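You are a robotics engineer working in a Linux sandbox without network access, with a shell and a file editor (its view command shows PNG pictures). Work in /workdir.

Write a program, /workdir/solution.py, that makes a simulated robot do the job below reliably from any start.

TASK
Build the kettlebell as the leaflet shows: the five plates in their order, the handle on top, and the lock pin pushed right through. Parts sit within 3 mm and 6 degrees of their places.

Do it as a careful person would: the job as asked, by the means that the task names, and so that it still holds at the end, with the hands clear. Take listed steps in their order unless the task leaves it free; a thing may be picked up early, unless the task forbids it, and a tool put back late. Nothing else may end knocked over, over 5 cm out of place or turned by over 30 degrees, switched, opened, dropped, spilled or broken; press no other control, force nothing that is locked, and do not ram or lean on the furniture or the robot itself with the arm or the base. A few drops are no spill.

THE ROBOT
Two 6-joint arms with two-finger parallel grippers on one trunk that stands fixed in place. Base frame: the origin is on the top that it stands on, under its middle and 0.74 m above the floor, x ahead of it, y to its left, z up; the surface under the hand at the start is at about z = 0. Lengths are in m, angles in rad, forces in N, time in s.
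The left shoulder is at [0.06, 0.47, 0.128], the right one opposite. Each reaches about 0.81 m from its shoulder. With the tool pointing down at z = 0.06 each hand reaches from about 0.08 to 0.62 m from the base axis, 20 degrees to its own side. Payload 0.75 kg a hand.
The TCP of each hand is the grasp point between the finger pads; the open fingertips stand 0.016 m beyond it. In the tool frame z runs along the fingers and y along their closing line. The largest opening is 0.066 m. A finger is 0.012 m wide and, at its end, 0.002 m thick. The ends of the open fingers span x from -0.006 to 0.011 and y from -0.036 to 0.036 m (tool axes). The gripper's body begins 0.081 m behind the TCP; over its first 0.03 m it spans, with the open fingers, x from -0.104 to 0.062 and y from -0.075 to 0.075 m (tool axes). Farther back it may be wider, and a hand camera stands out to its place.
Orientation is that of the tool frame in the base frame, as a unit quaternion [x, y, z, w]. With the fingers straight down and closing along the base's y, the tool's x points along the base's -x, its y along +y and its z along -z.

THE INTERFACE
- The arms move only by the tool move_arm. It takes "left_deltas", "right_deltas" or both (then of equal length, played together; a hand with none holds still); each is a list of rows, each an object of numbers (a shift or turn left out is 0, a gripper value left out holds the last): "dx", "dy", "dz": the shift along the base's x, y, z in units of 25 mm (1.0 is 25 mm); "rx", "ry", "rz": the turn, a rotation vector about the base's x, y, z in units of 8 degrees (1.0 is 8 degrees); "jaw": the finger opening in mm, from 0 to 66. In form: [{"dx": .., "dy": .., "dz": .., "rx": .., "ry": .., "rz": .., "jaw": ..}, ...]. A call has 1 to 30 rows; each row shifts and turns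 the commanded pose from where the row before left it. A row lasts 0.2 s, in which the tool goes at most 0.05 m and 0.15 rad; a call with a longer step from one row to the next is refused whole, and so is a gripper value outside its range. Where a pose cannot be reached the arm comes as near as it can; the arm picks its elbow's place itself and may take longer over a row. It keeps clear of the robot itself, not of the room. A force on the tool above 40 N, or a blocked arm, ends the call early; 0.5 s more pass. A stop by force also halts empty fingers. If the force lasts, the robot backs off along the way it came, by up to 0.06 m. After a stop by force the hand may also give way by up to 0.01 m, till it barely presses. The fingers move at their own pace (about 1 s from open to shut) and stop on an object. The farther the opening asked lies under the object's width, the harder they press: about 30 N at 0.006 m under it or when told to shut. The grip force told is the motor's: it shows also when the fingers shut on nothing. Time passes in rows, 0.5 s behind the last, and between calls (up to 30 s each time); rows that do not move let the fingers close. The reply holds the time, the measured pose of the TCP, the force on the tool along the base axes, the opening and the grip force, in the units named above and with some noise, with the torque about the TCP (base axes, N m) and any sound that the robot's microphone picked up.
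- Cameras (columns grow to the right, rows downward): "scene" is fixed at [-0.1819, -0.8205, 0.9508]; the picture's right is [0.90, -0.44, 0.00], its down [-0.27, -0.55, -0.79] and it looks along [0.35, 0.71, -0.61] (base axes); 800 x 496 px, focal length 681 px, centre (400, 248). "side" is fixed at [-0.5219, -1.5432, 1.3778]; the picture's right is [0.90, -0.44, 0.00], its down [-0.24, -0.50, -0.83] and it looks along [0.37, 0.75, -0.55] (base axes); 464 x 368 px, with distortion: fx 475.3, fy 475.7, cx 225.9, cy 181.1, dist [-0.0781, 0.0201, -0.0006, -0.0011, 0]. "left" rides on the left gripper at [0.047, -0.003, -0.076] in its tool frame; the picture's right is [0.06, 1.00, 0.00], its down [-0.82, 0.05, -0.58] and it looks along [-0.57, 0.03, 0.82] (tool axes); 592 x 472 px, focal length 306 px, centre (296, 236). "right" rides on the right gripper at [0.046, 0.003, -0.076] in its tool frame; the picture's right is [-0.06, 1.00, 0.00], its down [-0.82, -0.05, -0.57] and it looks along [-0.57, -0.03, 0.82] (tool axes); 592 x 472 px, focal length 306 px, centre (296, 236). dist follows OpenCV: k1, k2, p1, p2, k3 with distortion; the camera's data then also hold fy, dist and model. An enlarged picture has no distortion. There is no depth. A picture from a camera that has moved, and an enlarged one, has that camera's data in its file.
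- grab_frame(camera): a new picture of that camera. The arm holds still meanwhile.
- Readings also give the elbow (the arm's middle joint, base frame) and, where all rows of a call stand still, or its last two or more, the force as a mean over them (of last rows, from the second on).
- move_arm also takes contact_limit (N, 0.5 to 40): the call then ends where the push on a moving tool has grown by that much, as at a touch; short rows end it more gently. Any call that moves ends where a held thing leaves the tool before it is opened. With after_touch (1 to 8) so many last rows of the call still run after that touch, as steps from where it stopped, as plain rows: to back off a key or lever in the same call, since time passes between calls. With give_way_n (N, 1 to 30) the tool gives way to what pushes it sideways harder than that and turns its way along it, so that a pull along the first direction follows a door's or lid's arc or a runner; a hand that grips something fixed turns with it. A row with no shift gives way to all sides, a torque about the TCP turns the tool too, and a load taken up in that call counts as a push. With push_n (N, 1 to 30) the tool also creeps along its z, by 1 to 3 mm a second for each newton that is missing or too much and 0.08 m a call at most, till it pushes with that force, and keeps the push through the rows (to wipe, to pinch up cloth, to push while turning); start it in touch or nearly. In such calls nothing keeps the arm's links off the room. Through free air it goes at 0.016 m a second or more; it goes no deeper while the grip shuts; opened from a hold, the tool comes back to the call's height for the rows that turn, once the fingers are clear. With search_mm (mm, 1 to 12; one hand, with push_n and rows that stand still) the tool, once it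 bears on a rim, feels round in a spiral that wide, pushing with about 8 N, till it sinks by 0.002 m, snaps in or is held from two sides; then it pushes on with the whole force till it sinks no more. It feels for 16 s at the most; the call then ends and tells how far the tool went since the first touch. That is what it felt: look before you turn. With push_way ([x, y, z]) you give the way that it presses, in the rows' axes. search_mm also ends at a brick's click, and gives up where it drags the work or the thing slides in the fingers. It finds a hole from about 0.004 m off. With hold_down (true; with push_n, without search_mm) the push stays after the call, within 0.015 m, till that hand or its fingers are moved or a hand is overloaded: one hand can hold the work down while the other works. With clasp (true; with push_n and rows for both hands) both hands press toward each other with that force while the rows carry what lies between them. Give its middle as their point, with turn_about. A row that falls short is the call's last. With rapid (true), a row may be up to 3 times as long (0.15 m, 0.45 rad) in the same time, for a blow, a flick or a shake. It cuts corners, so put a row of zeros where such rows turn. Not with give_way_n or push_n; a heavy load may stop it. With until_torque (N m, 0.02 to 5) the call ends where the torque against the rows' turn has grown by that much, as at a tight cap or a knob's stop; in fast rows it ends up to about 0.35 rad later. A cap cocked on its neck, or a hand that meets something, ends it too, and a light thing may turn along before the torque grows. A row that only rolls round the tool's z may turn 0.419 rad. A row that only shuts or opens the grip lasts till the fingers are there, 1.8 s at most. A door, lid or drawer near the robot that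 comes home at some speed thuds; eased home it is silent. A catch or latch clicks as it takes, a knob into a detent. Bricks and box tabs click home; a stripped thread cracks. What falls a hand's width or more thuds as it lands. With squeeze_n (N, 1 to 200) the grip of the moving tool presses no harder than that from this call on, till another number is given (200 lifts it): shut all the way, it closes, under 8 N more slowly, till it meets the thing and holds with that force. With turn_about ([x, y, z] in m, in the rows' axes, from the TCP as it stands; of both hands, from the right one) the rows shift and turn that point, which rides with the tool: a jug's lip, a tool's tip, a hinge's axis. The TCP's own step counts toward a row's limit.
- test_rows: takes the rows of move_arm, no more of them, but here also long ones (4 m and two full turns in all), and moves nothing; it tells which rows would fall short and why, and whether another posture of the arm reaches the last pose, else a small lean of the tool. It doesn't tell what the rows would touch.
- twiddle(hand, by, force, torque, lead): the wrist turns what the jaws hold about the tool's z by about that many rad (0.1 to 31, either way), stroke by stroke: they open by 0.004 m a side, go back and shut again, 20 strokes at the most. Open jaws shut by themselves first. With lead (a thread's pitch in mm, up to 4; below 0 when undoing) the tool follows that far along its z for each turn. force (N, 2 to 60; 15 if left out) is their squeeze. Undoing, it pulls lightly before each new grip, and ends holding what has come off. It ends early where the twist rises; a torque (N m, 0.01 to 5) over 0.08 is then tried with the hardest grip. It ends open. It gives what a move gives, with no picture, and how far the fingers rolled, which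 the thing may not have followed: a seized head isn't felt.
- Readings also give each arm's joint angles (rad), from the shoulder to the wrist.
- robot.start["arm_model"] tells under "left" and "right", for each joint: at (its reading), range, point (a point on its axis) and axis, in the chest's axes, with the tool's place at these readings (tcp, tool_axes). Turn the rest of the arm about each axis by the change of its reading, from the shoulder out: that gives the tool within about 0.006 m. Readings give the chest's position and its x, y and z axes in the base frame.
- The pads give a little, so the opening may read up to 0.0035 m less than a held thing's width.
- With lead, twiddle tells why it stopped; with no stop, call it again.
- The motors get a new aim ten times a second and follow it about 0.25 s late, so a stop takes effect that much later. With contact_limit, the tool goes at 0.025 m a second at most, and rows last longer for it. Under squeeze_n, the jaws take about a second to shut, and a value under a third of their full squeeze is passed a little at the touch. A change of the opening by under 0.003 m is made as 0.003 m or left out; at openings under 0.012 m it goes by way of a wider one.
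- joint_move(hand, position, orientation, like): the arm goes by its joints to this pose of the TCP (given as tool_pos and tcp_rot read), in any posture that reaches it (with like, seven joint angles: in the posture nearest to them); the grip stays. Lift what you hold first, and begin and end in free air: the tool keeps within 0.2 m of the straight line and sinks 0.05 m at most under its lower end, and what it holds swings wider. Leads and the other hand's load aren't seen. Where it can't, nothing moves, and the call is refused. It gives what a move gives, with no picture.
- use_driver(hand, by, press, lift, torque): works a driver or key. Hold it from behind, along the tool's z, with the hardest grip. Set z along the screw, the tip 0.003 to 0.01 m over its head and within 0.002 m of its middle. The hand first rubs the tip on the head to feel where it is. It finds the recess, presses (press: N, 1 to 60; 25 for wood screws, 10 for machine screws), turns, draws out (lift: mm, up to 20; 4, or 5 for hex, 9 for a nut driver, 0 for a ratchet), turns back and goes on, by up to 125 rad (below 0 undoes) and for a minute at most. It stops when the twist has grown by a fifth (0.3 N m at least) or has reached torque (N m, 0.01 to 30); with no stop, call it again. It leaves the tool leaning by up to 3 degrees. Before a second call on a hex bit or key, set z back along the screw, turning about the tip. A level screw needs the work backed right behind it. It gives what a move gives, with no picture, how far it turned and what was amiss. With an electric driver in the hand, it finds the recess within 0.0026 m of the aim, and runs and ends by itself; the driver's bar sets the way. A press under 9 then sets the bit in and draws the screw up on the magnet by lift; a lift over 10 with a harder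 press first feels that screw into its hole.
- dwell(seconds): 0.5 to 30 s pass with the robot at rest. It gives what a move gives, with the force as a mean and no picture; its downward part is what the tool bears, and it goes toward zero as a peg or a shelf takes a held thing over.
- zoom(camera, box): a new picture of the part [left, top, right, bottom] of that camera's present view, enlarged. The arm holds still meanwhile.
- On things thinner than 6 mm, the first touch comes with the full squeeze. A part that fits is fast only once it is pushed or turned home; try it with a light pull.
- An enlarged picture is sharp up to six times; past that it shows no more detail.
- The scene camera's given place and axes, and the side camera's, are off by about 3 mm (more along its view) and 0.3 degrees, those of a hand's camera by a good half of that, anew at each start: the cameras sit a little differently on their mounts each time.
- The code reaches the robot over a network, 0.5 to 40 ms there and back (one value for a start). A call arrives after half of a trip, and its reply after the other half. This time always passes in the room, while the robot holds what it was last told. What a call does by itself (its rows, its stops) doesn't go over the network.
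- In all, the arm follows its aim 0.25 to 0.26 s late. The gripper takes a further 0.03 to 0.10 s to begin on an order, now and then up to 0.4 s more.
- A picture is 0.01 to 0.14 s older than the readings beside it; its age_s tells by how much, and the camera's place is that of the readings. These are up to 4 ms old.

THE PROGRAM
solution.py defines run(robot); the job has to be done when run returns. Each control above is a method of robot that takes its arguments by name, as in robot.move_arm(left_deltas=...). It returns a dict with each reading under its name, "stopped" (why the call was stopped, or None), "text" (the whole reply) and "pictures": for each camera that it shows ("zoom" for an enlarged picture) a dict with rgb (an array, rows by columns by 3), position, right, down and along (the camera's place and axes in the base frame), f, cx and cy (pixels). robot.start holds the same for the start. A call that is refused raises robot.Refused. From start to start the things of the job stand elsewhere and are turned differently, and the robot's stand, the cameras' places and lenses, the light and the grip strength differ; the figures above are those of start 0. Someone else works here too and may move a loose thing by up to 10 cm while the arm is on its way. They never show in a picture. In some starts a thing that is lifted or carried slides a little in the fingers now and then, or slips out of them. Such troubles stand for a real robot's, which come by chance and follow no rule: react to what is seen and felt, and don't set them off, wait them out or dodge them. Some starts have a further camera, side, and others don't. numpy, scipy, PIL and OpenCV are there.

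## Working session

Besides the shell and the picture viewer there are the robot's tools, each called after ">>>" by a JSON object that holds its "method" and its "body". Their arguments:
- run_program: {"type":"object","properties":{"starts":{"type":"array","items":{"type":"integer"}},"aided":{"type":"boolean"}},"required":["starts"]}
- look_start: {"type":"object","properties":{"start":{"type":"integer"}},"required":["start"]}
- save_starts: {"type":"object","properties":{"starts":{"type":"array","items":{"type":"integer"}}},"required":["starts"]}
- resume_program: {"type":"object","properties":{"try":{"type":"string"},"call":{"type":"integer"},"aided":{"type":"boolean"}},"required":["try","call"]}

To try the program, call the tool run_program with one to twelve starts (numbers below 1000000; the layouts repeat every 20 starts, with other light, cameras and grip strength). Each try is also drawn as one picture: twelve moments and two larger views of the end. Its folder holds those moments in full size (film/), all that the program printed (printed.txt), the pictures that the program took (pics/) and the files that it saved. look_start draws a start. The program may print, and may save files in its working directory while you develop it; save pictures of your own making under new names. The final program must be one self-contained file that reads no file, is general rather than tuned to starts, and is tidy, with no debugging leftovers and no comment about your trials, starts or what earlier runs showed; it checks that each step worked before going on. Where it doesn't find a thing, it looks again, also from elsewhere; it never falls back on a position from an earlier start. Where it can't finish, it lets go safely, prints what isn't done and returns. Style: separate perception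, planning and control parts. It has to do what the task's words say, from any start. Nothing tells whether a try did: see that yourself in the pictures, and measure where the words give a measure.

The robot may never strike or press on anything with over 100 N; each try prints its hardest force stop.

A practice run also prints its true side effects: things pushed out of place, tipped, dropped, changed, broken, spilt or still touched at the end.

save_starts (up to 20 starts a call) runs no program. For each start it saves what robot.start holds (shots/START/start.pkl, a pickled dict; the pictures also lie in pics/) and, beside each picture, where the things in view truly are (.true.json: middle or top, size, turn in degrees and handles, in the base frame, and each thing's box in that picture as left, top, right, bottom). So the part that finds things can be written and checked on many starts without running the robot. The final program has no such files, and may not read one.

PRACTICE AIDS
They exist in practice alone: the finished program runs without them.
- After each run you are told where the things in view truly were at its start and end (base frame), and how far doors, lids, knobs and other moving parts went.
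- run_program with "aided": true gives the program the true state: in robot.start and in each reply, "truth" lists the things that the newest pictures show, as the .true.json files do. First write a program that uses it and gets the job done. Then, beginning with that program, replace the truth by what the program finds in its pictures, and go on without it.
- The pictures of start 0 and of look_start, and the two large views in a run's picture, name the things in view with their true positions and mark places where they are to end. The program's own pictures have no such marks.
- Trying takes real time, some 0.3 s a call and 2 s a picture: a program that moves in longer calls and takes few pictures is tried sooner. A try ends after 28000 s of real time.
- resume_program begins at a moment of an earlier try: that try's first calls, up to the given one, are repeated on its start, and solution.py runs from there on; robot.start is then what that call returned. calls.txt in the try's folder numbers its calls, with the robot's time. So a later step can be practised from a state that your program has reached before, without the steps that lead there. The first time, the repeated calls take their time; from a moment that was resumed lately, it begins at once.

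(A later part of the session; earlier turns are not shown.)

```bash
cd /workdir; cat src/d_find.py src/e_kin.py
```

```text
# ----------------------------------------------------------------------------------------------
# Perception: finding the parts
# ----------------------------------------------------------------------------------------------

WORK_AREA = ((-0.09, 0.72), (-0.58, 0.62))
ON_TABLE = np.array([20 * MM, 20 * MM, 5 * MM, 1 * DEG, 1 * DEG, 10 * DEG])
TUMBLED = np.array([20 * MM, 20 * MM, 12 * MM, 10 * DEG, 10 * DEG, 10 * DEG])
ALL_ROUND = np.arange(0, 360, 15) * DEG


def area_grid(spacing):
    xs, ys = (np.arange(low, high, spacing) for low, high in WORK_AREA)
    return np.array([(x, y, 0.0) for x in xs for y in ys])


def balanced_hsv(view):
    """Hue in degrees, saturation, and brightness as a multiple of the bare table's."""
    if view.hsv is None:
        pixels = view.project(area_grid(0.02))
        pixels = pixels[view.inside(pixels)].astype(int)
        colours = view.rgb[pixels[:, 1], pixels[:, 0]] if len(pixels) > 30 else view.rgb.reshape(-1, 3)[::97]
        grey = colours[np.ptp(colours, axis=1) < 0.27 * colours.max(axis=1) + 1]
        level = grey.mean(axis=1)
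        bright = level > 0.55 * np.percentile(level, 90)
        white = np.median(grey[bright], axis=0)
        view.hsv = cv2.cvtColor(cv2.GaussianBlur(view.rgb / white, (0, 0), 0.7).astype(np.float32), cv2.COLOR_RGB2HSV)
    return view.hsv


def colour_mask(view, kind):
    hue, saturation, value = np.moveaxis(balanced_hsv(view), 2, 0)
    if kind in ("base", "handle"):
        return (value < 0.62) & (saturation < 0.4)
    if kind == "leaflet":
        return (value > 1.12) & (saturation < 0.25)
    middle, width, least = {"teal": (178, 22, 0.33), "yellow": (45, 11, 0.55), "red": (0, 11, 0.45),
                            "pin": (21, 10, 0.55)}[kind]
    return (np.abs((hue - middle + 180) % 360 - 180) < width) & (saturation > least) & (value > 0.25)


def open_mask(view, blockers):
    """Pixels that none of the blockers covers."""
    covered = np.zeros(view.rgb.shape[:2], np.uint8)
    for shape, frame in [*view.blockers, *blockers]:
        for solid in shape.solids:
            corners = apply(inv(view.frame) @ frame, solid.vertices)
            if corners[:, 2].max() > 0.01:
                cv2.fillConvexPoly(covered, cv2.convexHull(view.pixels(corners).astype(np.int32)), 1)
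    return covered == 0


def probes(kind):
    """Points that lie within a part, and points beside it, in the part's frame."""
    if kind in PLATE_LENGTHS:
        length = PLATE_LENGTHS[kind]
        inner = [(x, y, 8) for x in np.linspace(-length / 2 + 9, length / 2 - 9, 6) for y in (-19, 19)]
        outer = rounded_rectangle(length + 26, 82, 28, 6, 2)
    elif kind == "base":
        inner = [(x, y, 12) for x in (-42, -20, 20, 42) for y in (-28, 0, 28)]
        outer = rounded_rectangle(140, 112, 40, 10, 2)
    elif kind == "handle":
        inner = [solid.middle / MM for solid in SHAPES[kind].solids[1:]] + [(-22, 0, 105), (22, 0, 105)]
        inner += [(x, y, 14) for x in (-38, 0, 38) for y in (-18, 18)]
        outer = [(x, y, z) for x, z in ((-98, 85), (98, 85), (-72, 10), (72, 10)) for y in (-15, 15)]
        outer += [(x, 0, z) for x in (-30, 0, 30) for z in (68, 136)] + [(0, -50, 5), (0, 50, 5)]
    elif kind == "pin":
        inner = [(x, y, 0) for x in (-23, -14, -5) for y in (-5, 5)]
        outer = [(x, y, 0) for x in (-24, -4) for y in (-22, 22)] + [(-42, 0, 0), (14, 0, 0)]
    else:
        def on_board(pairs):
            return [(0.485 * up, across, 0.875 * up) for across, up in pairs]
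        across, ups = np.linspace(-190, 190, 9), np.linspace(20, 280, 6)
        inner = on_board([(a, u) for a in across for u in (12, 292)] + [(a, u) for a in (-200, 200) for u in ups])
        outer = on_board([(a, 320) for a in across] + [(a, u) for a in (-228, 228) for u in ups])
        outer += [(-18, a, 0) for a in across]
    return np.array(inner) * MM, np.array(outer) * MM


def probe_scores(view, mask, clear, inner, outer):
    """How well the probes of each candidate (first axis) agree with the colour mask."""
    shares = []
    for points in (inner, outer):
        pixels = view.project(points)
        columns, rows = np.moveaxis(np.clip(pixels, 0, view.size - 1).astype(int), -1, 0)
        seen = view.inside(pixels) & clear[rows, columns]
        shares.append(((mask[rows, columns] & seen).sum(axis=-1), seen.sum(axis=-1), points.shape[-2]))
    (hits, seen, total), (stray, seen_beside, total_beside) = shares
    return (hits / np.maximum(seen, 0.6 * total) * np.minimum(1, 2.5 * seen_beside / total_beside)
            - stray / np.maximum(seen_beside, 1))


def candidates(kind, rest, view, blockers):
    """Rough poses of a kind of part that rests in a certain way, the likeliest first."""
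    mask, clear = colour_mask(view, kind), open_mask(view, blockers)
    inner, outer = probes(kind)
    places = area_grid({"pin": 5 * MM, "leaflet": 12 * MM}.get(kind, 8 * MM))
    if kind == "leaflet":
        places, yaws = places[places[:, 0] > 0.25], np.arange(-24, 25, 4) * DEG
    else:
        near = cv2.dilate((mask & clear).astype(np.uint8), np.ones((3, 3), np.uint8)) > 0
        spots = Z * apply(rest, SHAPES[kind].solids[0].middle) + np.array([0 * X, X, -X, Y, -Y]) * 16 * MM
        pixels = view.project(places[:, None] + spots)
        columns, rows = np.moveaxis(np.clip(pixels, 0, view.size - 1).astype(int), -1, 0)
        places, yaws = places[(near[rows, columns] & view.inside(pixels)).any(axis=1)], ALL_ROUND
    if len(places) == 0:
        return []
    rests = [spin(Z, yaw) @ rest for yaw in yaws]
    scores = np.array([probe_scores(view, mask, clear, places[:, None] + apply(turned, inner),
                                    places[:, None] + apply(turned, outer)) for turned in rests])
    found = []
    while len(found) < 4 and scores.max() > 0.45:
        yaw, place = np.unravel_index(scores.argmax(), scores.shape)
        found.append(shifted(rests[yaw], places[place]))
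        scores[:, np.linalg.norm(places - places[place], axis=1) < 0.04] = 0
    return found


def visible_probes(kind, frame, view, blockers, margin=0.0):
    """The pixels of those probes within a part that a view shows."""
    points = apply(frame, probes(kind)[0])
    pixels = view.project(points)
    return pixels[view.inside(pixels, 4) & ~hidden(view.eye, points, [*view.blockers, *blockers], margin)].astype(int)


def colour_share(kind, frame, view, blockers):
    """Share of the visible probes within the part that have its colour; 1 where too few show to tell."""
    pixels = visible_probes(kind, frame, view, blockers)
    return colour_mask(view, kind)[pixels[:, 1], pixels[:, 0]].mean() if len(pixels) >= 3 else 1.0


def reaches_for(view, place, off_by):
    """Shrinking distances (pixels) within which to seek the edges of a thing that may be so far off."""
    reach = np.clip(off_by * view.f / np.linalg.norm(place - view.eye), 5, 40)
    return np.round(np.geomspace(reach, 2, 2 + int(np.log2(reach))))


def refine(kind, guess, view, blockers=(), slack=ON_TABLE, off_by=10 * MM):
    """The part's pose near the guess, or None where the picture doesn't bear it out."""
    fit = fit_pose([(SHAPES[kind], np.eye(4))], guess, [view], slack, reaches_for(view, guess[:3, 3], off_by), blockers)
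    enough = fit.support > (0.5 if kind == "leaflet" else 0.65) and fit.count >= 20
    return fit if enough and colour_share(kind, fit.frame, view, blockers) > 0.7 else None


def pin_guesses(frame, view, blockers):
    """The knob alone doesn't tell where the pin points: the turns about it that meet the most edges."""
    def edge_share(guess):
        weights = edge_equations(SHAPES["pin"], guess, view, blockers, 5)[2]
        return weights.sum() / max(len(weights), 1)
    knob = pose(apply(frame, -X * KNOB_LENGTH / 2))
    return sorted((knob @ spin(Z, yaw) @ inv(knob) @ frame for yaw in ALL_ROUND), key=edge_share)[-6:]


def best_fit(kind, guesses, view, blockers, **options):
    fits = [refine(kind, guess, view, blockers, **options) for guess in guesses]
    return max(filter(None, fits), key=lambda fit: fit.support, default=None)


def detect(kind, view, blockers, known=(), odd_rests=()):
    """All parts of a kind that one view shows, the best seen first. known: poses to try as well."""
    guesses = candidates(kind, usual_stance(kind), view, blockers)
    guesses += [guess for rest in odd_rests for guess in candidates(kind, rest, view, [])]
    groups = [pin_guesses(guess, view, blockers) if kind == "pin" else [guess] for guess in guesses]
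    fits = [best_fit(kind, group, view, blockers, slack=TUMBLED if odd_rests else ON_TABLE)
            for group in groups + [[guess] for guess in known]]
    fits = [fit for fit in fits if fit and len(visible_probes(kind, fit.frame, view, blockers)) >= 3]
    return sorted(fits, key=lambda fit: -fit.merit)


def sight_base(view, expected, blockers):
    """The base as a hand's camera shows it while that camera's pose is still some degrees off."""
    slack = np.array([30 * MM, 30 * MM, 15 * MM, 5 * DEG, 5 * DEG, 10 * DEG])
    best = refine("base", expected, view, blockers, slack, 5 * MM)
    if best is None or best.support < 0.93:
        near = [most_alike("base", guess, expected) for guess in candidates("base", np.eye(4), view, blockers)
                if gap_between(guess, expected)[0] < 0.09]
        leaning = [nudged(guess, np.r_[0, 0, 0, lean * 4 * DEG]) for guess in near for lean in (0 * X, X, -X, Y, -Y)]
        again = best_fit("base", leaning, view, blockers, slack=slack, off_by=12 * MM)
        best = max(filter(None, (best, again)), key=lambda fit: fit.support, default=None)
    return best if best and best.support > 0.85 and best.count > 60 else None


def sight_kettlebell(views, kettlebell, blockers):
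    """The pose of the base with the parts that are on it, wherever it stands now; or None."""
    base, top = kettlebell[0].frame, kettlebell[-1]
    tops = [most_alike(top.kind, guess, top.frame)
            for view in views for guess in candidates(top.kind, pose(Z * top.place), view, [])]
    pieces = [(SHAPES[thing.kind], inv(base) @ thing.frame) for thing in kettlebell]
    fits = [fit_pose(pieces, guess @ inv(top.frame) @ base, views, ON_TABLE,
                     reaches_for(views[0], guess[:3, 3], 10 * MM), blockers) for guess in [top.frame, *tops]]
    log('    kettlebell', len(views), [(st6(step_between(base, f.frame)), round(f.support, 2), f.count) for f in sorted(fits, key=lambda f: -f.merit)[:3]])  # dev
    best = max(fits, key=lambda fit: fit.merit)
    return standing(*best.frame[:2, 3], heading(best.frame)) if best.support > 0.5 and best.count > 40 else None


def plain_to_see(thing, view, blockers):
    """Whether a view would show most of a thing, and large enough to tell."""
    pixels = visible_probes(thing.kind, thing.frame, view, blockers, 4 * MM)
    return (len(pixels) > 0.8 * len(probes(thing.kind)[0])
            and np.ptp(pixels, axis=0).max() > (12 if thing.kind == "pin" else 35))


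def doubt_at(view, place):
    """How far off a view may locate a thing on the table."""
    ray = place - view.eye
    return 0.015 * (ray @ ray) / abs(ray[2])


def grounded(kind, frame):
    """The pose shifted onto the table, where the part is seen in it or just above it."""
    height = lowest(kind, frame)
    return shifted(frame, -Z * height) if height < 7 * MM else frame


class Inventory:
    """What is known to be on the table."""

    def __init__(self, shoulders):
        self.base, self.loose, self.built = None, [], []
        self.tumbled = None  # the kind of a part that may have fallen
        self.fixtures = [Thing("trunk", np.eye(4))] + [Thing("pedestal", pose(at * (1, 1, 0))) for at in shoulders]

    @property
    def kettlebell(self):
        return [self.base, *self.built] if self.base else []

    def bodies(self, but=None):
        return [thing.body for thing in self.fixtures + self.loose + self.kettlebell if thing is not but]

    def move_kettlebell(self, base):
        move = base @ inv(self.base.frame)
        for thing in self.kettlebell:
            thing.frame = move @ thing.frame

    @property
    def anchor(self):
        """The piece of the kettlebell by which the next part is lined up."""
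        return next((thing for thing in self.built if thing.kind == "handle"), self.base)

    def build_in(self, thing, frame):
        self.loose.remove(thing)
        self.built.append(Thing(thing.kind, frame))
        self.tumbled = None

    def of_kind(self, kind):
        return [thing for thing in self.loose if thing.kind == kind]

    def lacks(self, kind):
        wanted = ORDER[len(self.built):].count(kind) if kind in ORDER else 1
        return len(self.of_kind(kind)) < wanted

    def outdated(self, thing, view):
        """Whether a view tells better where a thing is, or shows that it has gone."""
        others = self.bodies(thing)
        if thing.kind == "leaflet" or not plain_to_see(thing, view, others):
            return False
        return (doubt_at(view, thing.place) < max(thing.doubt, 8 * MM)
                or colour_share(thing.kind, thing.frame, view, others) < 0.3)

    def update(self, view, target=None):
        """Corrects the things that the view shows, forgets those that have gone and adds new ones."""
        for kind in sorted(("leaflet", "handle", "pin", *PLATE_LENGTHS), key=lambda kind: kind != self.tumbled):
            outdated = [thing for thing in self.of_kind(kind) if thing is target or self.outdated(thing, view)]
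            self.loose = [thing for thing in self.loose if thing not in outdated]
            known, odd_rests = [thing.frame for thing in outdated], []
            if kind == self.tumbled:
                odd_rests = odd_stances(kind) + [pose(Z * (BASE_TOP + len(self.built) * PLATE_THICKNESS))]
            for fit in detect(kind, view, self.bodies(), known, odd_rests) if self.lacks(kind) else ():
                self.admit(Thing(kind, grounded(kind, fit.frame), doubt_at(view, fit.frame[:3, 3])))

    def admit(self, thing):
        known = self.of_kind(thing.kind)
        if self.lacks(thing.kind) and all(np.linalg.norm(thing.place - other.place) > 0.04 for other in known):
            self.loose.append(thing)
            if thing.kind == "pin" and self.tumbled != "pin":
                cradle = Thing("cradle", standing(*thing.place[:2], heading(thing.frame)))
                self.fixtures = [other for other in self.fixtures if other.kind != "cradle"] + [cradle]


# ----------------------------------------------------------------------------------------------
# Perception: where a part is against the kettlebell
# ----------------------------------------------------------------------------------------------

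ARM_SLACK = np.r_[[1.0 * MM] * 3, [0.3 * DEG] * 3]
GRIP_SLACK = np.r_[[5 * MM] * 3, [5 * DEG] * 3]
SHAPE_ERROR = np.r_[[0.15 * MM] * 3, [0.1 * DEG] * 3]


def carried_over(spread, lever):
    """The covariance of a rigid step, as it shows at a point that far from its origin."""
    shift = np.eye(6)
    shift[:3, 3:] = np.cross(np.eye(3), lever).T
    return shift @ spread @ shift.T


def slipped_poses(frame, tool):
    """Poses into which a held part may have slid between the fingers."""
    held = inv(tool) @ frame
    return [tool @ pose(shift) @ spin(Y, swing * DEG) @ held
            for shift in (0 * X, 6 * MM * Z, 10 * MM * X, -10 * MM * X) for swing in (0, 12, -12, 28, -28, 48, -48)]


def sight_anchor(anchor, view, blockers):
    """Where a view shows a piece of the kettlebell whose pose is known: that tells the camera's error."""
    return fit_pose([(SHAPES[anchor.kind], np.eye(4))], anchor.frame, [view], 2 * ARM_SLACK,
                    reaches_for(view, anchor.place, 3 * MM), blockers)


def realigned(view, anchor, fit, place):
    """The view with its camera's error taken out, and the covariance of what is left of it at some place."""
    if fit.support < 0.8 or fit.count < 60:
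        return view, np.diag(ARM_SLACK ** 2)
    view, move, ray = copy.copy(view), anchor.frame @ inv(fit.frame), unit(place - view.eye)
    view.frame, view.blockers = move @ view.frame, [(shape, move @ frame) for shape, frame in view.blockers]
    spread = carried_over(fit.spread, place - anchor.place)
    spread[:3, :3] += np.outer(ray, ray) * (0.8 * MM) ** 2
    return view, spread


def sight_part(kind, guess, slack, view, blockers, tool):
    """A part's pose near the guess, or None. tool: the pose of a hand in which it may have slid."""
    fit = refine(kind, guess, view, blockers, slack, 4 * MM)
    if (fit is None or fit.support < 0.85) and tool is not None:
        guesses = slipped_poses(guess, tool) + ([fit.frame] if fit else [])
        fit = best_fit(kind, guesses, view, blockers, slack=slack, off_by=6 * MM)
    return fit


def blend(fits):
    """The pose that several fits of it agree on best, or None if all of them failed."""
    fits = [fit for fit in fits if fit]
    if not fits:
        return None
    first, weights = fits[0].frame, [np.linalg.inv(fit.spread) for fit in fits]
    pull = sum(weight @ step_between(first, fit.frame) for weight, fit in zip(weights, fits))
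    return nudged(first, np.linalg.solve(sum(weights), pull))

# ----------------------------------------------------------------------------------------------
# Planning: the arm's kinematics and what is wrong with its readings
# ----------------------------------------------------------------------------------------------

class Chain:
    """One arm's joints. `errors` holds its root's displacement, joint offsets and camera mount."""

    ERROR_SPREAD = np.r_[[3 * MM] * 3, [0.3 * DEG] * 3, np.array([1.5, 1, 1, 2.5, 2.5, 2.5]) * DEG,
                         [1.5 * MM] * 2, 3 * MM, [0.2 * DEG] * 3]

    def __init__(self, model, chest):
        self.used = [i for i, (low, high) in enumerate(model["range"]) if high > low]
        self.limits = np.array(model["range"])[self.used]
        self.zero = np.array(model["at"])[self.used]
        self.axes = unit(np.array(model["axis"])[self.used]) @ chest[:3, :3].T
        self.points = apply(chest, np.array(model["point"])[self.used])
        self.tool = chest @ pose(model["tcp"], Rotation.from_matrix(np.array(model["tool_axes"]).T).as_matrix())
        self.shoulder = self.points[1]
        self.mount = np.eye(4)  # the camera in the tool frame
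        self.errors = np.zeros(18)

    def linkage(self, q):
        """Tool pose, joint axes and joint points by the readings' own model."""
        rotation, shift, axes, points = np.eye(3), np.zeros(3), [], []
        for axis, point, angle in zip(self.axes, self.points, q - self.zero):
            axes.append(rotation @ axis)
            points.append(rotation @ point + shift)
            rotation = rotation @ turn(axis * angle)
            shift = points[-1] - rotation @ point
        return pose(shift, rotation) @ self.tool, np.array(axes), np.array(points)

    def root(self):
        return nudged(pose(self.shoulder), self.errors[:6]) @ pose(-self.shoulder)

    def true_tool(self, q):
        return self.root() @ self.linkage(q + self.errors[6:12])[0]

    def true_camera(self, q):
        return self.true_tool(q) @ self.mount @ nudged(np.eye(4), self.errors[12:])

    def jacobian(self, q):
        tool, axes, points = self.linkage(q)
        return tool, swings(axes, points, tool[:3, 3])

    def solve(self, tool, seed):
        """Joint readings at which the readings' model puts the tool there, or None."""
        q = np.array(seed, float)
        for _ in range(30):
            now, jacobian = self.jacobian(q)
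            step = step_between(now, tool)
            if np.abs(step).max() < 1e-6:
                return q
            change = np.linalg.solve(jacobian.T @ jacobian + 1e-6 * np.eye(6), jacobian.T @ step)
            q += change * min(1.0, 0.5 / np.abs(change).max())
            q[2] = max(q[2], self.limits[2, 0])
        return None

    def reach(self, tool, seed=None):
        """Joint readings that truly put the tool there, elbow up and wrist bent down, or None."""
        tool = inv(self.root()) @ tool
        wrist = apply(tool, apply(inv(self.tool), self.points[4])) - self.shoulder
        if np.linalg.norm(wrist) > sum(np.linalg.norm(self.points[i] - self.points[2]) for i in (1, 4)):
            return None
        q = self.solve(tool, self.first_guess(tool, wrist) if seed is None else seed + self.errors[6:12])
        if q is None:
            return None
        q -= self.errors[6:12]
        q[5] = (q[5] + np.pi) % (2 * np.pi) - np.pi
        return q if self.ease(q) > 0 else None

    def first_guess(self, tool, wrist):
        home = self.points[4] - self.shoulder
        swing = np.arctan2(wrist[1], wrist[0]) - np.arctan2(home[1], home[0])
        q = np.array([self.zero[0] + swing * np.sign(self.axes[0, 2]), 0.2, 1.4, 0.0, 1.5, 0.0])
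        now, axes, _ = self.linkage(q)
        q[5] = np.arctan2(np.cross(now[:3, 0], tool[:3, 0]) @ axes[5], now[:3, 0] @ tool[:3, 0])
        return q

    def ease(self, q):
        """Distance (rad) from the joints' limits, the stretched elbow and the straight wrist."""
        return min((q - self.limits[:, 0]).min() - 0.05, (self.limits[:, 1] - q).min() - 0.05,
                   q[2] - 0.55, q[4] - 0.25, 2.0 - abs(q[3]))

    def moment(self, q, mass):
        """What the arm and a load of that mass weigh on the shoulder, in kg m."""
        tool, _, points = self.linkage(q)
        radii = np.linalg.norm((np.array([points[2], points[4], tool[:3, 3]]) - self.shoulder)[:, :2], axis=1)
        return radii @ (0.8, 0.76, 0.4 + mass)

    def error_slopes(self, q, camera, place):
        """How a thing at that place, as this camera locates it, steps with each of the errors."""
        _, axes, points = self.linkage(q + self.errors[6:12])
        root, lens = self.root(), camera[:3, :3].T
        return np.hstack([slides(np.eye(3)), swings(np.eye(3), self.shoulder, place),
                          swings(axes @ root[:3, :3].T, apply(root, points), place),
                          slides(lens), swings(lens, camera[:3, 3], place)])


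def slides(axes):
    return np.c_[axes, np.zeros_like(axes)].T


def swings(axes, points, place):
    return np.c_[np.cross(axes, place - points), axes].T


class Sighting:
    """A hand's picture of the kettlebell's base, kept to fit the arm's errors to."""

    def __init__(self, chain, view, q):
        self.chain, self.view, self.q = chain, view, q
        self.seen = self.whiten = None

    def calibrated_view(self):
        self.view.frame = self.chain.true_camera(self.q)
        self.view.blockers[0] = (self.view.blockers[0][0], self.chain.true_tool(self.q))
        return self.view

    def measure(self, base):
        """Finds the base in the camera's frame, and what takes a step of it to standard deviations."""
        fit = sight_base(self.calibrated_view(), base, [])
        self.seen = fit and inv(self.view.frame) @ fit.frame
        if fit:
            spread = fit.spread / 4 + np.diag(np.r_[[0.25 * MM] * 3, [0.08 * DEG] * 3] ** 2)
            self.whiten = np.linalg.inv(np.linalg.cholesky(spread))


def calibrate(chains, sightings, base):
    """Fits the chains' errors and the base's place on the table to the sightings. Gives that place."""
    sightings = [sighting for sighting in sightings if sighting.seen is not None]
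    prior = np.diag(np.r_[np.tile(Chain.ERROR_SPREAD ** -2, len(chains)), 1, 1, 1])
    on_table, weights = np.eye(6)[:, [0, 1, 5]], np.ones(len(sightings))
    for _ in range(8 if sightings else 0):
        slopes, misses = np.zeros((len(sightings), 6, len(prior))), []
        for slope, sighting in zip(slopes, sightings):
            chain = sighting.chain
            camera, first = chain.true_camera(sighting.q), 18 * chains.index(chain)
            misses.append(sighting.whiten @ step_between(camera @ sighting.seen, base))
            slope[:, first:first + 18] = sighting.whiten @ chain.error_slopes(sighting.q, camera, base[:3, 3])
            slope[:, -3:] = -sighting.whiten @ on_table
        slope = (slopes * weights[:, None, None]).reshape(-1, len(prior))
        present = np.r_[np.concatenate([chain.errors for chain in chains]), 0, 0, 0]
        change = np.linalg.solve(slope.T @ slope + prior,
                                 slope.T @ (np.array(misses) * weights[:, None]).ravel() - prior @ present)
        for index, chain in enumerate(chains):
            chain.errors = chain.errors + change[18 * index:18 * index + 18]
        base = nudged(base, on_table @ change[-3:])
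        misfits = np.linalg.norm(np.array(misses) - slopes @ change, axis=1)
        weights = 1 / np.sqrt(1 + (misfits / max(4.0, 2 * np.median(misfits))) ** 4)
    if len(sightings) > 12: log("    misfits", misfits)  # dev
    return base
```

```bash
cd /workdir; cat src/f_plan.py
```

```text
# ----------------------------------------------------------------------------------------------
# Planning: keeping clear of things
# ----------------------------------------------------------------------------------------------

CRUISE_HEIGHT = 135 * MM  # above every loose part
FREE_GAP = 15 * MM
MOST_MOMENT = 1.16  # kg m that a shoulder lifts


def skin(shape, spacing):
    """Points spread over a shape's surface, the outermost one of each cell of a grid."""
    points = []
    for solid in shape.solids:
        for a, b, c in solid.vertices[ConvexHull(solid.vertices).simplices]:
            n = int(np.linalg.norm([b - a, c - a, c - b], axis=1).max() / spacing * 1.5) + 1
            points += [a + (b - a) * i / n + (c - a) * j / n for i in range(n + 1) for j in range(n + 1 - i)]
    points = np.array(points)
    points = points[np.argsort(-np.linalg.norm(points - points.mean(axis=0), axis=1))]
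    return points[np.unique(np.round(points / spacing), axis=0, return_index=True)[1]]


@functools.lru_cache(maxsize=None)
def hand_skin(opening_mm):
    """Points on the hand in the tool frame, and the room that each needs: little at the fingertips."""
    points = np.vstack([skin(finger_shape(opening_mm * MM), 9 * MM), skin(PALM, 16 * MM)])
    return points, np.interp(-points[:, 2], (0, 80 * MM, 200 * MM), (1 * MM, 6 * MM, 12 * MM))


@functools.lru_cache(maxsize=None)
def part_skin(kind):
    return skin(SHAPES[kind], 10 * MM)


def key_points(kind):
    """The points of a part that a watching camera has to see: of the handle its block, of the pin its shaft."""
    points = part_skin(kind)
    return points[points[:, 0] > 20 * MM] if kind == "pin" else points[points[:, 2] < 30 * MM]


def clearance(kind, frame, obstacles):
    """How far a part at that pose is from the nearest of some (shape, pose) pairs."""
    return min(solid.distance(apply(inv(place) @ frame, part_skin(kind))).min()
               for shape, place in obstacles for solid in shape.solids)


def limbs(chain, q):
    """Upper arm and forearm as (from, to, radius)."""
    shoulder, elbow, _, wrist = apply(chain.root(), chain.linkage(q + chain.errors[6:12])[2][1:5])
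    return (shoulder, elbow, 60 * MM), (elbow, wrist, 42 * MM)


def arm_bodies(chain, q, opening):
    """The whole arm as (shape, pose) pairs, to keep clear of or to tell what it hides."""
    solids = []
    for start, end, radius in limbs(chain, q):
        way = unit(end - start)
        solids.append(Solid(np.vstack([circle(start - way * radius * 0.7, way, radius, 8),
                                       circle(end + way * radius * 0.7, way, radius, 8)])))
    tool = chain.true_tool(q)
    return [(Shape(solids), np.eye(4)), (PALM, tool), (finger_shape(opening), tool)]


class Space:
    """Tells how much room one arm has, with its fingers open so far and with its load."""

    def __init__(self, chain, obstacles, opening=OPEN, load=None):
        self.chain = chain
        self.points, self.needs = hand_skin(round(opening / MM))
        if load is not None:
            carried = apply(load.frame, part_skin(load.kind))
            self.points, self.needs = np.vstack([self.points, carried]), np.r_[self.needs, np.zeros(len(carried))]
        self.solids = [(solid, inv(frame)) for shape, frame in obstacles for solid in shape.solids]
        self.middles = np.array([apply(inv(into), solid.middle) for solid, into in self.solids])
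        self.radii = np.array([solid.radius for solid, _ in self.solids])

    def gap(self, q, enough=30 * MM):
        """The least spare room, counted up to `enough`; below zero something is too near."""
        (_, _, thick), (elbow, wrist, thin) = limbs(self.chain, q)
        points = np.vstack([apply(self.chain.true_tool(q), self.points), np.linspace(elbow, wrist, 8)])
        needs = np.r_[self.needs, thick, np.full(7, thin)]
        least = min(enough, (points[:, 2] - needs).min())
        near = cdist(self.middles, points) - self.radii[:, None] - needs < least
        for index in np.flatnonzero(near.any(axis=1)):
            solid, into = self.solids[index]
            least = min(least, (solid.distance(apply(into, points[near[index]])) - needs[near[index]]).min())
        return least

    def line(self, start, end, seed=None):
        """Joint readings along a straight line of the tool, or None where it is out of reach or blocked."""
        path = straight(self.chain, start, end, seed, 12 * MM)
        return path if path is not None and all(self.gap(q, 1 * MM) > 0 for q in path) else None

    def toll(self, corners, least):
        """The cost of a way through these joint readings; infinite where it leaves less room than `least`."""
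        path = through(self.chain, corners, 20 * MM)
        tools = [self.chain.true_tool(q) for q in path]
        steps = np.diff([tool[:3, 3] for tool in tools], axis=0)
        lows = np.array([apply(tool, self.points)[:, 2].min() for tool in tools[1:]])
        for q, tool in zip(path, tools):
            from_ends = min(sum(gap_between(tool, end) * np.array([1, 0.1])) for end in (tools[0], tools[-1]))
            if self.gap(q) < min(FREE_GAP, least + from_ends / 5):
                return np.inf
        low_flight = np.linalg.norm(steps[:, :2], axis=1) @ np.clip((CRUISE_HEIGHT - lows) / (20 * MM), 0, 1)
        return np.linalg.norm(steps, axis=1).sum() + 0.1 * np.abs(np.diff(path, axis=0)).max(axis=1).sum() + 6 * low_flight

    def raised(self, q, height):
        """The posture with the hand that much higher: straight up where that is easy, else by the shoulder."""
        above = self.chain.reach(shifted(self.chain.true_tool(q), Z * height), q)
        if above is not None and above[2] > 0.9:
            return above
        swung = q + np.array([0, -1, 0, 0, 1, 0]) * height / 0.5
        return np.clip(swung, self.chain.limits[:, 0] + 0.05, self.chain.limits[:, 1] - 0.05)

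    def route(self, start, goal):
        """Joint readings to pass through on a free way to the goal, or None."""
        least = min(self.gap(start), self.gap(goal)) - 2 * MM
        heights = (0, 0.05, 0.11, 0.2)
        ways = [[start, self.raised(start, up), self.raised(goal, down), goal]
                for up, down in sorted(itertools.product(heights, heights), key=sum)]
        folded = [np.r_[q[0], -0.35, 1.75, 0, 1.6, q[5]] for q in (start, goal)]
        detours = [[way[0], way[1], *middle, way[2], way[3]] for way in ways[::5]
                   for middle in (folded[:1], folded[1:], folded)]
        for choice in (ways, detours):
            tolls = [self.toll(way, least) for way in choice]
            if np.isfinite(min(tolls)):
                return choice[int(np.argmin(tolls))][1:]
        return None


def straight(chain, start, end, seed=None, spacing=5 * MM):
    """Joint readings that take the tool straight from one pose to another, or None."""
    step = step_between(start, end)
    count = int(np.ceil(max(np.linalg.norm(step[:3]), 0.2 * np.linalg.norm(step[3:]), 1e-9) / spacing))
    path = []
    for share in np.linspace(0, 1, count + 1):
        seed = chain.reach(nudged(start, step * share), seed)
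        if seed is None:
            return None
        path.append(seed)
    return path


def sweep(chain, start, end):
    """A bound on how far the hand goes between two joint readings, its turn included."""
    return np.abs(end - start) @ np.array([0.5, 0.5, 0.4, 0.2, 0.2, 0.15]) / 1.5


def through(chain, corners, spacing):
    """Joint readings from corner to corner, about `spacing` apart."""
    path = [corners[0]]
    for start, end in zip(corners, corners[1:]):
        path += list(np.linspace(start, end, int(np.ceil(sweep(chain, start, end) / spacing)) + 1)[1:])
    return np.array(path if len(path) > 1 else path * 2)


# ----------------------------------------------------------------------------------------------
# Planning: how to take a part and where to put it
# ----------------------------------------------------------------------------------------------

DOWN = pose(rotation=np.diag([-1.0, 1.0, -1.0]))
WIDTHS = {**dict.fromkeys(PLATE_LENGTHS, 56 * MM), "handle": 25 * MM, "pin": 22 * MM}
APPROACH, LIFT, RETREAT = 60 * MM, 45 * MM, 45 * MM
BLOCK_HALF_WIDTH = 28 * MM


def opening_for(kind):
    return min(OPEN, WIDTHS[kind] + 22 * MM)


def plate_grasp(lean):
    height = (3 + 6 * np.cos(lean) + 6.5 * abs(np.sin(lean))) * MM
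    return pose(Z * height) @ spin(Y, lean) @ DOWN @ pose(-Z * 10 * MM)


def drag_grasps():
    """(cost, tool pose) pairs that hold a plate well enough to drag it: also off its middle or askew."""
    askew = ((0, 0), (6, 2.5), (-6, 2.5), (12, 0), (-12, 0))
    return [((lean * DEG) ** 2 + (along / 80) ** 2 + (roll / 20) ** 2,
             pose(np.array([along, 0, rise]) * MM) @ spin(X, roll * DEG) @ plate_grasp(lean * DEG))
            for along, lean, (roll, rise) in itertools.product((0, -35, 35), range(-45, 46, 15), askew)]


def grasps(kind):
    """(cost, tool pose in the part's frame) pairs, the best first."""
    found = []
    if kind in PLATE_LENGTHS:
        found = [(lean ** 2, plate_grasp(lean)) for lean in np.arange(-48, 49, 8) * DEG]
    elif kind == "handle":
        for lean, roll in itertools.product(np.arange(-60, 61, 15) * DEG, np.arange(-100, 101, 20) * DEG):
            found.append((lean ** 2 + roll ** 2,
                          pose(Z * BAR_HEIGHT) @ spin(X, roll) @ spin(Y, lean) @ DOWN @ pose(-Z * 5 * MM)))
    else:
        for lean, flip in itertools.product(np.array([12, 20, 30, 40, 50, 65]) * DEG, (0, np.pi)):
            found.append(((lean - 45 * DEG) ** 2, pose(-X * 16 * MM) @ spin(Y, -lean) @ spin(Z, flip) @ DOWN
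                          @ pose(-Z * 9 * MM)))
    return sorted(found, key=lambda pair: pair[0])


@dataclass
class Seat:
    """Where a part goes. It gets there along `way`, by a run-up and then `depth` along the post or hole."""
    frame: np.ndarray
    way: np.ndarray
    depth: float
    run_up: float

    def before(self, distance):
        return shifted(self.frame, -self.way * distance)

    @property
    def entrance(self):
        return self.before(self.depth + self.run_up)

    def remaining(self, frame):
        return (self.frame[:3, 3] - frame[:3, 3]) @ self.way

    def guides(self, frame):
        """Whether a part at that pose is already on the post or in the hole."""
        remaining = self.remaining(frame)
        return remaining < self.depth - 2 * MM and gap_between(self.before(remaining), frame)[0] < 8 * MM

    def holds(self, kind, frame):
        """Whether a part at that pose is home."""
        angle = gap_between(self.nearest(kind, frame).frame, frame)[1]
        return self.guides(frame) and -4 * MM < self.remaining(frame) < 2.3 * MM and angle < 5.5 * DEG

    def nearest(self, kind, frame):
        """This seat, turned as near to a part's pose as the part's symmetry allows."""
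        if kind == "pin":
            axis = np.cross(frame[:3, 0], self.frame[:3, 0])
            swing = unit(axis) * np.arctan2(np.linalg.norm(axis), frame[:3, 0] @ self.frame[:3, 0])
            return replace(self, frame=pose(self.frame[:3, 3], turn(swing) @ frame[:3, :3]))
        return replace(self, frame=most_alike(kind, self.frame, frame))


def seat_for(step, base):
    """The seat of the part that comes at this step of ORDER."""
    height = BASE_TOP + min(step, ORDER.index("handle")) * PLATE_THICKNESS
    if ORDER[step] != "pin":
        return Seat(base @ pose(Z * height), -Z, POST_TOP - height, 25 * MM)
    across = base[:3, 1] * np.sign(base[0, 1])
    middle = apply(base, Z * (height + CROSS_HOLE))
    frame = pose(middle - across * BLOCK_HALF_WIDTH, np.c_[across, np.cross(Z, across), Z])
    return Seat(frame, across, SHAFT_LENGTH, 12 * MM)


def spare_seats(kind, rest, near, obstacles):
    """Free places on the table for a part that rests in a certain way: near a point and between the arms first."""
    places = [np.array([x, y, 0]) for x in np.arange(0.14, 0.5, 0.03) for y in np.arange(-0.36, 0.37, 0.03)]
    for place in sorted(places, key=lambda place: np.linalg.norm(place - near) + 2 * abs(place[1])):
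        for yaw in np.array([0, 90, 45, -45]) * DEG:
            frame = standing(*place[:2], yaw) @ rest
            if clearance(kind, frame, obstacles) > 30 * MM:
                yield Seat(frame, -Z, 0.0, LIFT)


def table_stance(kind):
    return stance(kind, pitch=7 if kind == "pin" else 0)


@dataclass
class Transfer:
    """A way for one hand to take a part and put it on a seat, or to drag it."""
    hand: str
    thing: Thing
    source: np.ndarray  # the part's frame where it lies
    grasp: np.ndarray   # the tool in that frame
    cost: float
    seat: Seat = None
    pull: np.ndarray = None


def awkwardness(chain, path):
    """A cost for postures in which the arm is stretched, its wrist is straight or its forearm rolled."""
    return max(0.02 / (chain.ease(q) + 0.05) + 0.05 * q[3] ** 2 + 3 * max(0.0, 1.1 - q[2]) ** 2 for q in path)


def strain(chain, path, kind):
    """The cost of carrying a part through these postures; infinite where the shoulder can't lift it."""
    spare = MOST_MOMENT - max(chain.moment(q, MASSES[kind]) for q in (path[0], path[-1]))
    return awkwardness(chain, path) + 40 * max(0.0, 0.1 - spare) ** 2 if spare > 0 else np.inf


def pick_cost(space, kind, tool):
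    paths = [space.line(tool, end) for end in (tool @ pose(-Z * APPROACH), shifted(tool, Z * LIFT))]
    if any(path is None for path in paths):
        return np.inf
    return strain(space.chain, paths[1], kind) + 0.002 / (space.gap(paths[0][1]) + 2 * MM)


def place_cost(space, kind, seat, grasp):
    tool = seat.before(4 * MM) @ grasp
    way_in = space.line(seat.entrance @ grasp, tool)
    way_out = way_in and space.line(tool, tool @ pose(-Z * RETREAT), way_in[-1])
    if way_out is None:
        return np.inf
    return strain(space.chain, way_in, kind) + 0.002 / (min(map(space.gap, way_in[:-1])) + 2 * MM)


def best_seat(space, kind, seat, grasp):
    """(cost, seat) for the best of the alike ways to seat a part that is held by this grasp."""
    seats = [replace(seat, frame=frame) for frame in likenesses(kind, seat.frame)]
    return min(((place_cost(space, kind, alike, grasp), alike) for alike in seats), key=lambda pair: pair[0])


def best_pick(space, thing, grasp):
    """(cost, frame) for the best of the alike ways to pick a thing up by this grasp."""
    picks = [(pick_cost(space, thing.kind, frame @ grasp), frame) for frame in likenesses(thing.kind, thing.frame)]
    return min(picks, key=lambda pair: pair[0])


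def spaces_round(thing, chains, obstacles):
    return {hand: Space(chain, obstacles[hand] + [thing.body], opening_for(thing.kind)) for hand, chain in chains.items()}


def plan_transfer(chains, obstacles, thing, seat):
    """The best way to bring a thing to its seat in one grasp, or None. obstacles: for each hand."""
    best = Transfer("", thing, thing.frame, np.eye(4), np.inf)
    for hand, at_source in spaces_round(thing, chains, obstacles).items():
        at_seat = Space(chains[hand], obstacles[hand], opening_for(thing.kind))
        for cost, grasp in grasps(thing.kind):
            if cost >= best.cost:
                break
            picking, source = best_pick(at_source, thing, grasp)
            if cost + picking < best.cost:
                placing, target = best_seat(at_seat, thing.kind, seat, grasp)
                if cost + picking + placing < best.cost:
                    best = Transfer(hand, thing, source, grasp, cost + picking + placing, target)
    return best if np.isfinite(best.cost) else None


def lifting_cost(chains, obstacles, thing):
    return min(cost + best_pick(space, thing, grasp)[0]
               for space in spaces_round(thing, chains, obstacles).values() for cost, grasp in grasps(thing.kind))


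def plan_relay(chains, obstacles, thing, seat):
    """A transfer to a free place from which another grasp or the other hand gets the thing to its seat."""
    if np.isinf(lifting_cost(chains, obstacles, thing)):
        return None
    around, relays = [body for bodies in obstacles.values() for body in bodies], []
    for spare in itertools.islice(spare_seats(thing.kind, table_stance(thing.kind), thing.place, around), 0, 150, 3):
        onward = plan_transfer(chains, obstacles, Thing(thing.kind, spare.frame), seat)
        first = onward and plan_transfer(chains, obstacles, thing, spare)
        if first:
            relays.append(replace(first, cost=first.cost + onward.cost))
        if len(relays) == 6:
            break
    return min(relays, key=lambda relay: relay.cost, default=None)


def free_pulls(thing, obstacles):
    """Shifts along the table, the shortest first, that take a part clear of things and not into any."""
    least = min(clearance(thing.kind, thing.frame, obstacles), 5 * MM) - 1.5 * MM
    for length, way in itertools.product(np.arange(30, 151, 20) * MM, ALL_ROUND):
        pull = turn(Z * way) @ X * length
        gaps = [clearance(thing.kind, shifted(thing.frame, pull * share), obstacles) for share in np.linspace(0, 1, 7)]
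        if min(gaps) > least and gaps[-1] > 10 * MM:
            yield pull


def plan_drag(chains, obstacles, thing, seat):
    """A pull along the table that brings a plate to where a hand lifts it with ease, or None."""
    if thing.kind not in PLATE_LENGTHS or seat.guides(thing.frame):
        return None
    holds = []
    for (hand, space), (cost, grasp), source in itertools.product(
            spaces_round(thing, chains, obstacles).items(), drag_grasps(), likenesses(thing.kind, thing.frame)):
        path = space.line(source @ grasp, source @ grasp @ pose(-Z * APPROACH))
        if path is not None:
            cost += awkwardness(space.chain, path) + 0.002 / (space.gap(path[1]) + 2 * MM)
            holds.append(Transfer(hand, thing, source, grasp, cost))
    best = Transfer("", thing, thing.frame, np.eye(4), np.inf)
    for pull in free_pulls(thing, obstacles["left"] + obstacles["right"]) if holds else ():
        cost = 5 * np.linalg.norm(pull)
        cost += lifting_cost(chains, obstacles, Thing(thing.kind, standing(*(thing.place + pull)[:2], heading(thing.frame))))
        for hold in sorted(holds, key=lambda hold: hold.cost):
            if cost + hold.cost >= best.cost:
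                break
            space = Space(chains[hold.hand], obstacles[hold.hand], OPEN)
            end = shifted(hold.source @ hold.grasp, pull)
            if space.line(hold.source @ hold.grasp, end) and space.line(end, end @ pose(-Z * RETREAT)):
                best = replace(hold, cost=cost + hold.cost, pull=pull)
    return best if np.isfinite(best.cost) else None


# ----------------------------------------------------------------------------------------------
# Planning: where to look from
# ----------------------------------------------------------------------------------------------

def vantages(space, target, distances):
    """Joint readings from which the hand's camera has the target in sight between the fingers."""
    chain, mount, found = space.chain, space.chain.mount, []
    outward = np.arctan2(*(target - chain.shoulder)[1::-1])
    sight = mount[:3, :3] @ unit(np.array([0, 0.1, 1]))
    for distance, pitch, side, roll in itertools.product(distances, (0, -20, 15, 30, 45), (0, -22, 22),
                                                         (0, -35, 35, -70, 70, -110, 110, 180)):
        tool = spin(Z, outward) @ spin(X, side * DEG) @ spin(Y, -pitch * DEG) @ spin(Z, roll * DEG) @ DOWN
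        tool = shifted(tool, target - apply(tool, mount[:3, 3] + sight * distance))
        q = chain.reach(tool) if apply(tool, space.points)[:, 2].min() > CRUISE_HEIGHT + FREE_GAP else None
        if q is not None and chain.ease(q) > 0.1 and space.gap(q) >= 2 * FREE_GAP:
            found.append(q)
    return found


def most_varied(postures, count):
    """Some of the postures, as unlike each other as they can be."""
    scaled, chosen = np.array(postures) * (3, 3, 3, 1.5, 1.5, 0.7), [0]
    while len(chosen) < min(count, len(postures)):
        chosen.append(int(cdist(scaled, scaled[chosen]).min(axis=1).argmax()))
    return [postures[index] for index in chosen]


def best_vantages(space, points, blockers, distances, elevation):
    """Vantages on some points, those first that look down at that angle and have least in the way."""
    target = points.mean(axis=0)

    def cost(q):
        eye = space.chain.true_camera(q)[:3, 3]
        steepness = np.arcsin(unit(eye - target)[2])
        return (abs(steepness - elevation) + 0.1 * abs(q[5]) + 0.3 * abs(q[3]) + np.linalg.norm(eye - target)
                + 2 * hidden(eye, points, blockers, 0).mean())
    return sorted(vantages(space, target, distances), key=cost)
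```

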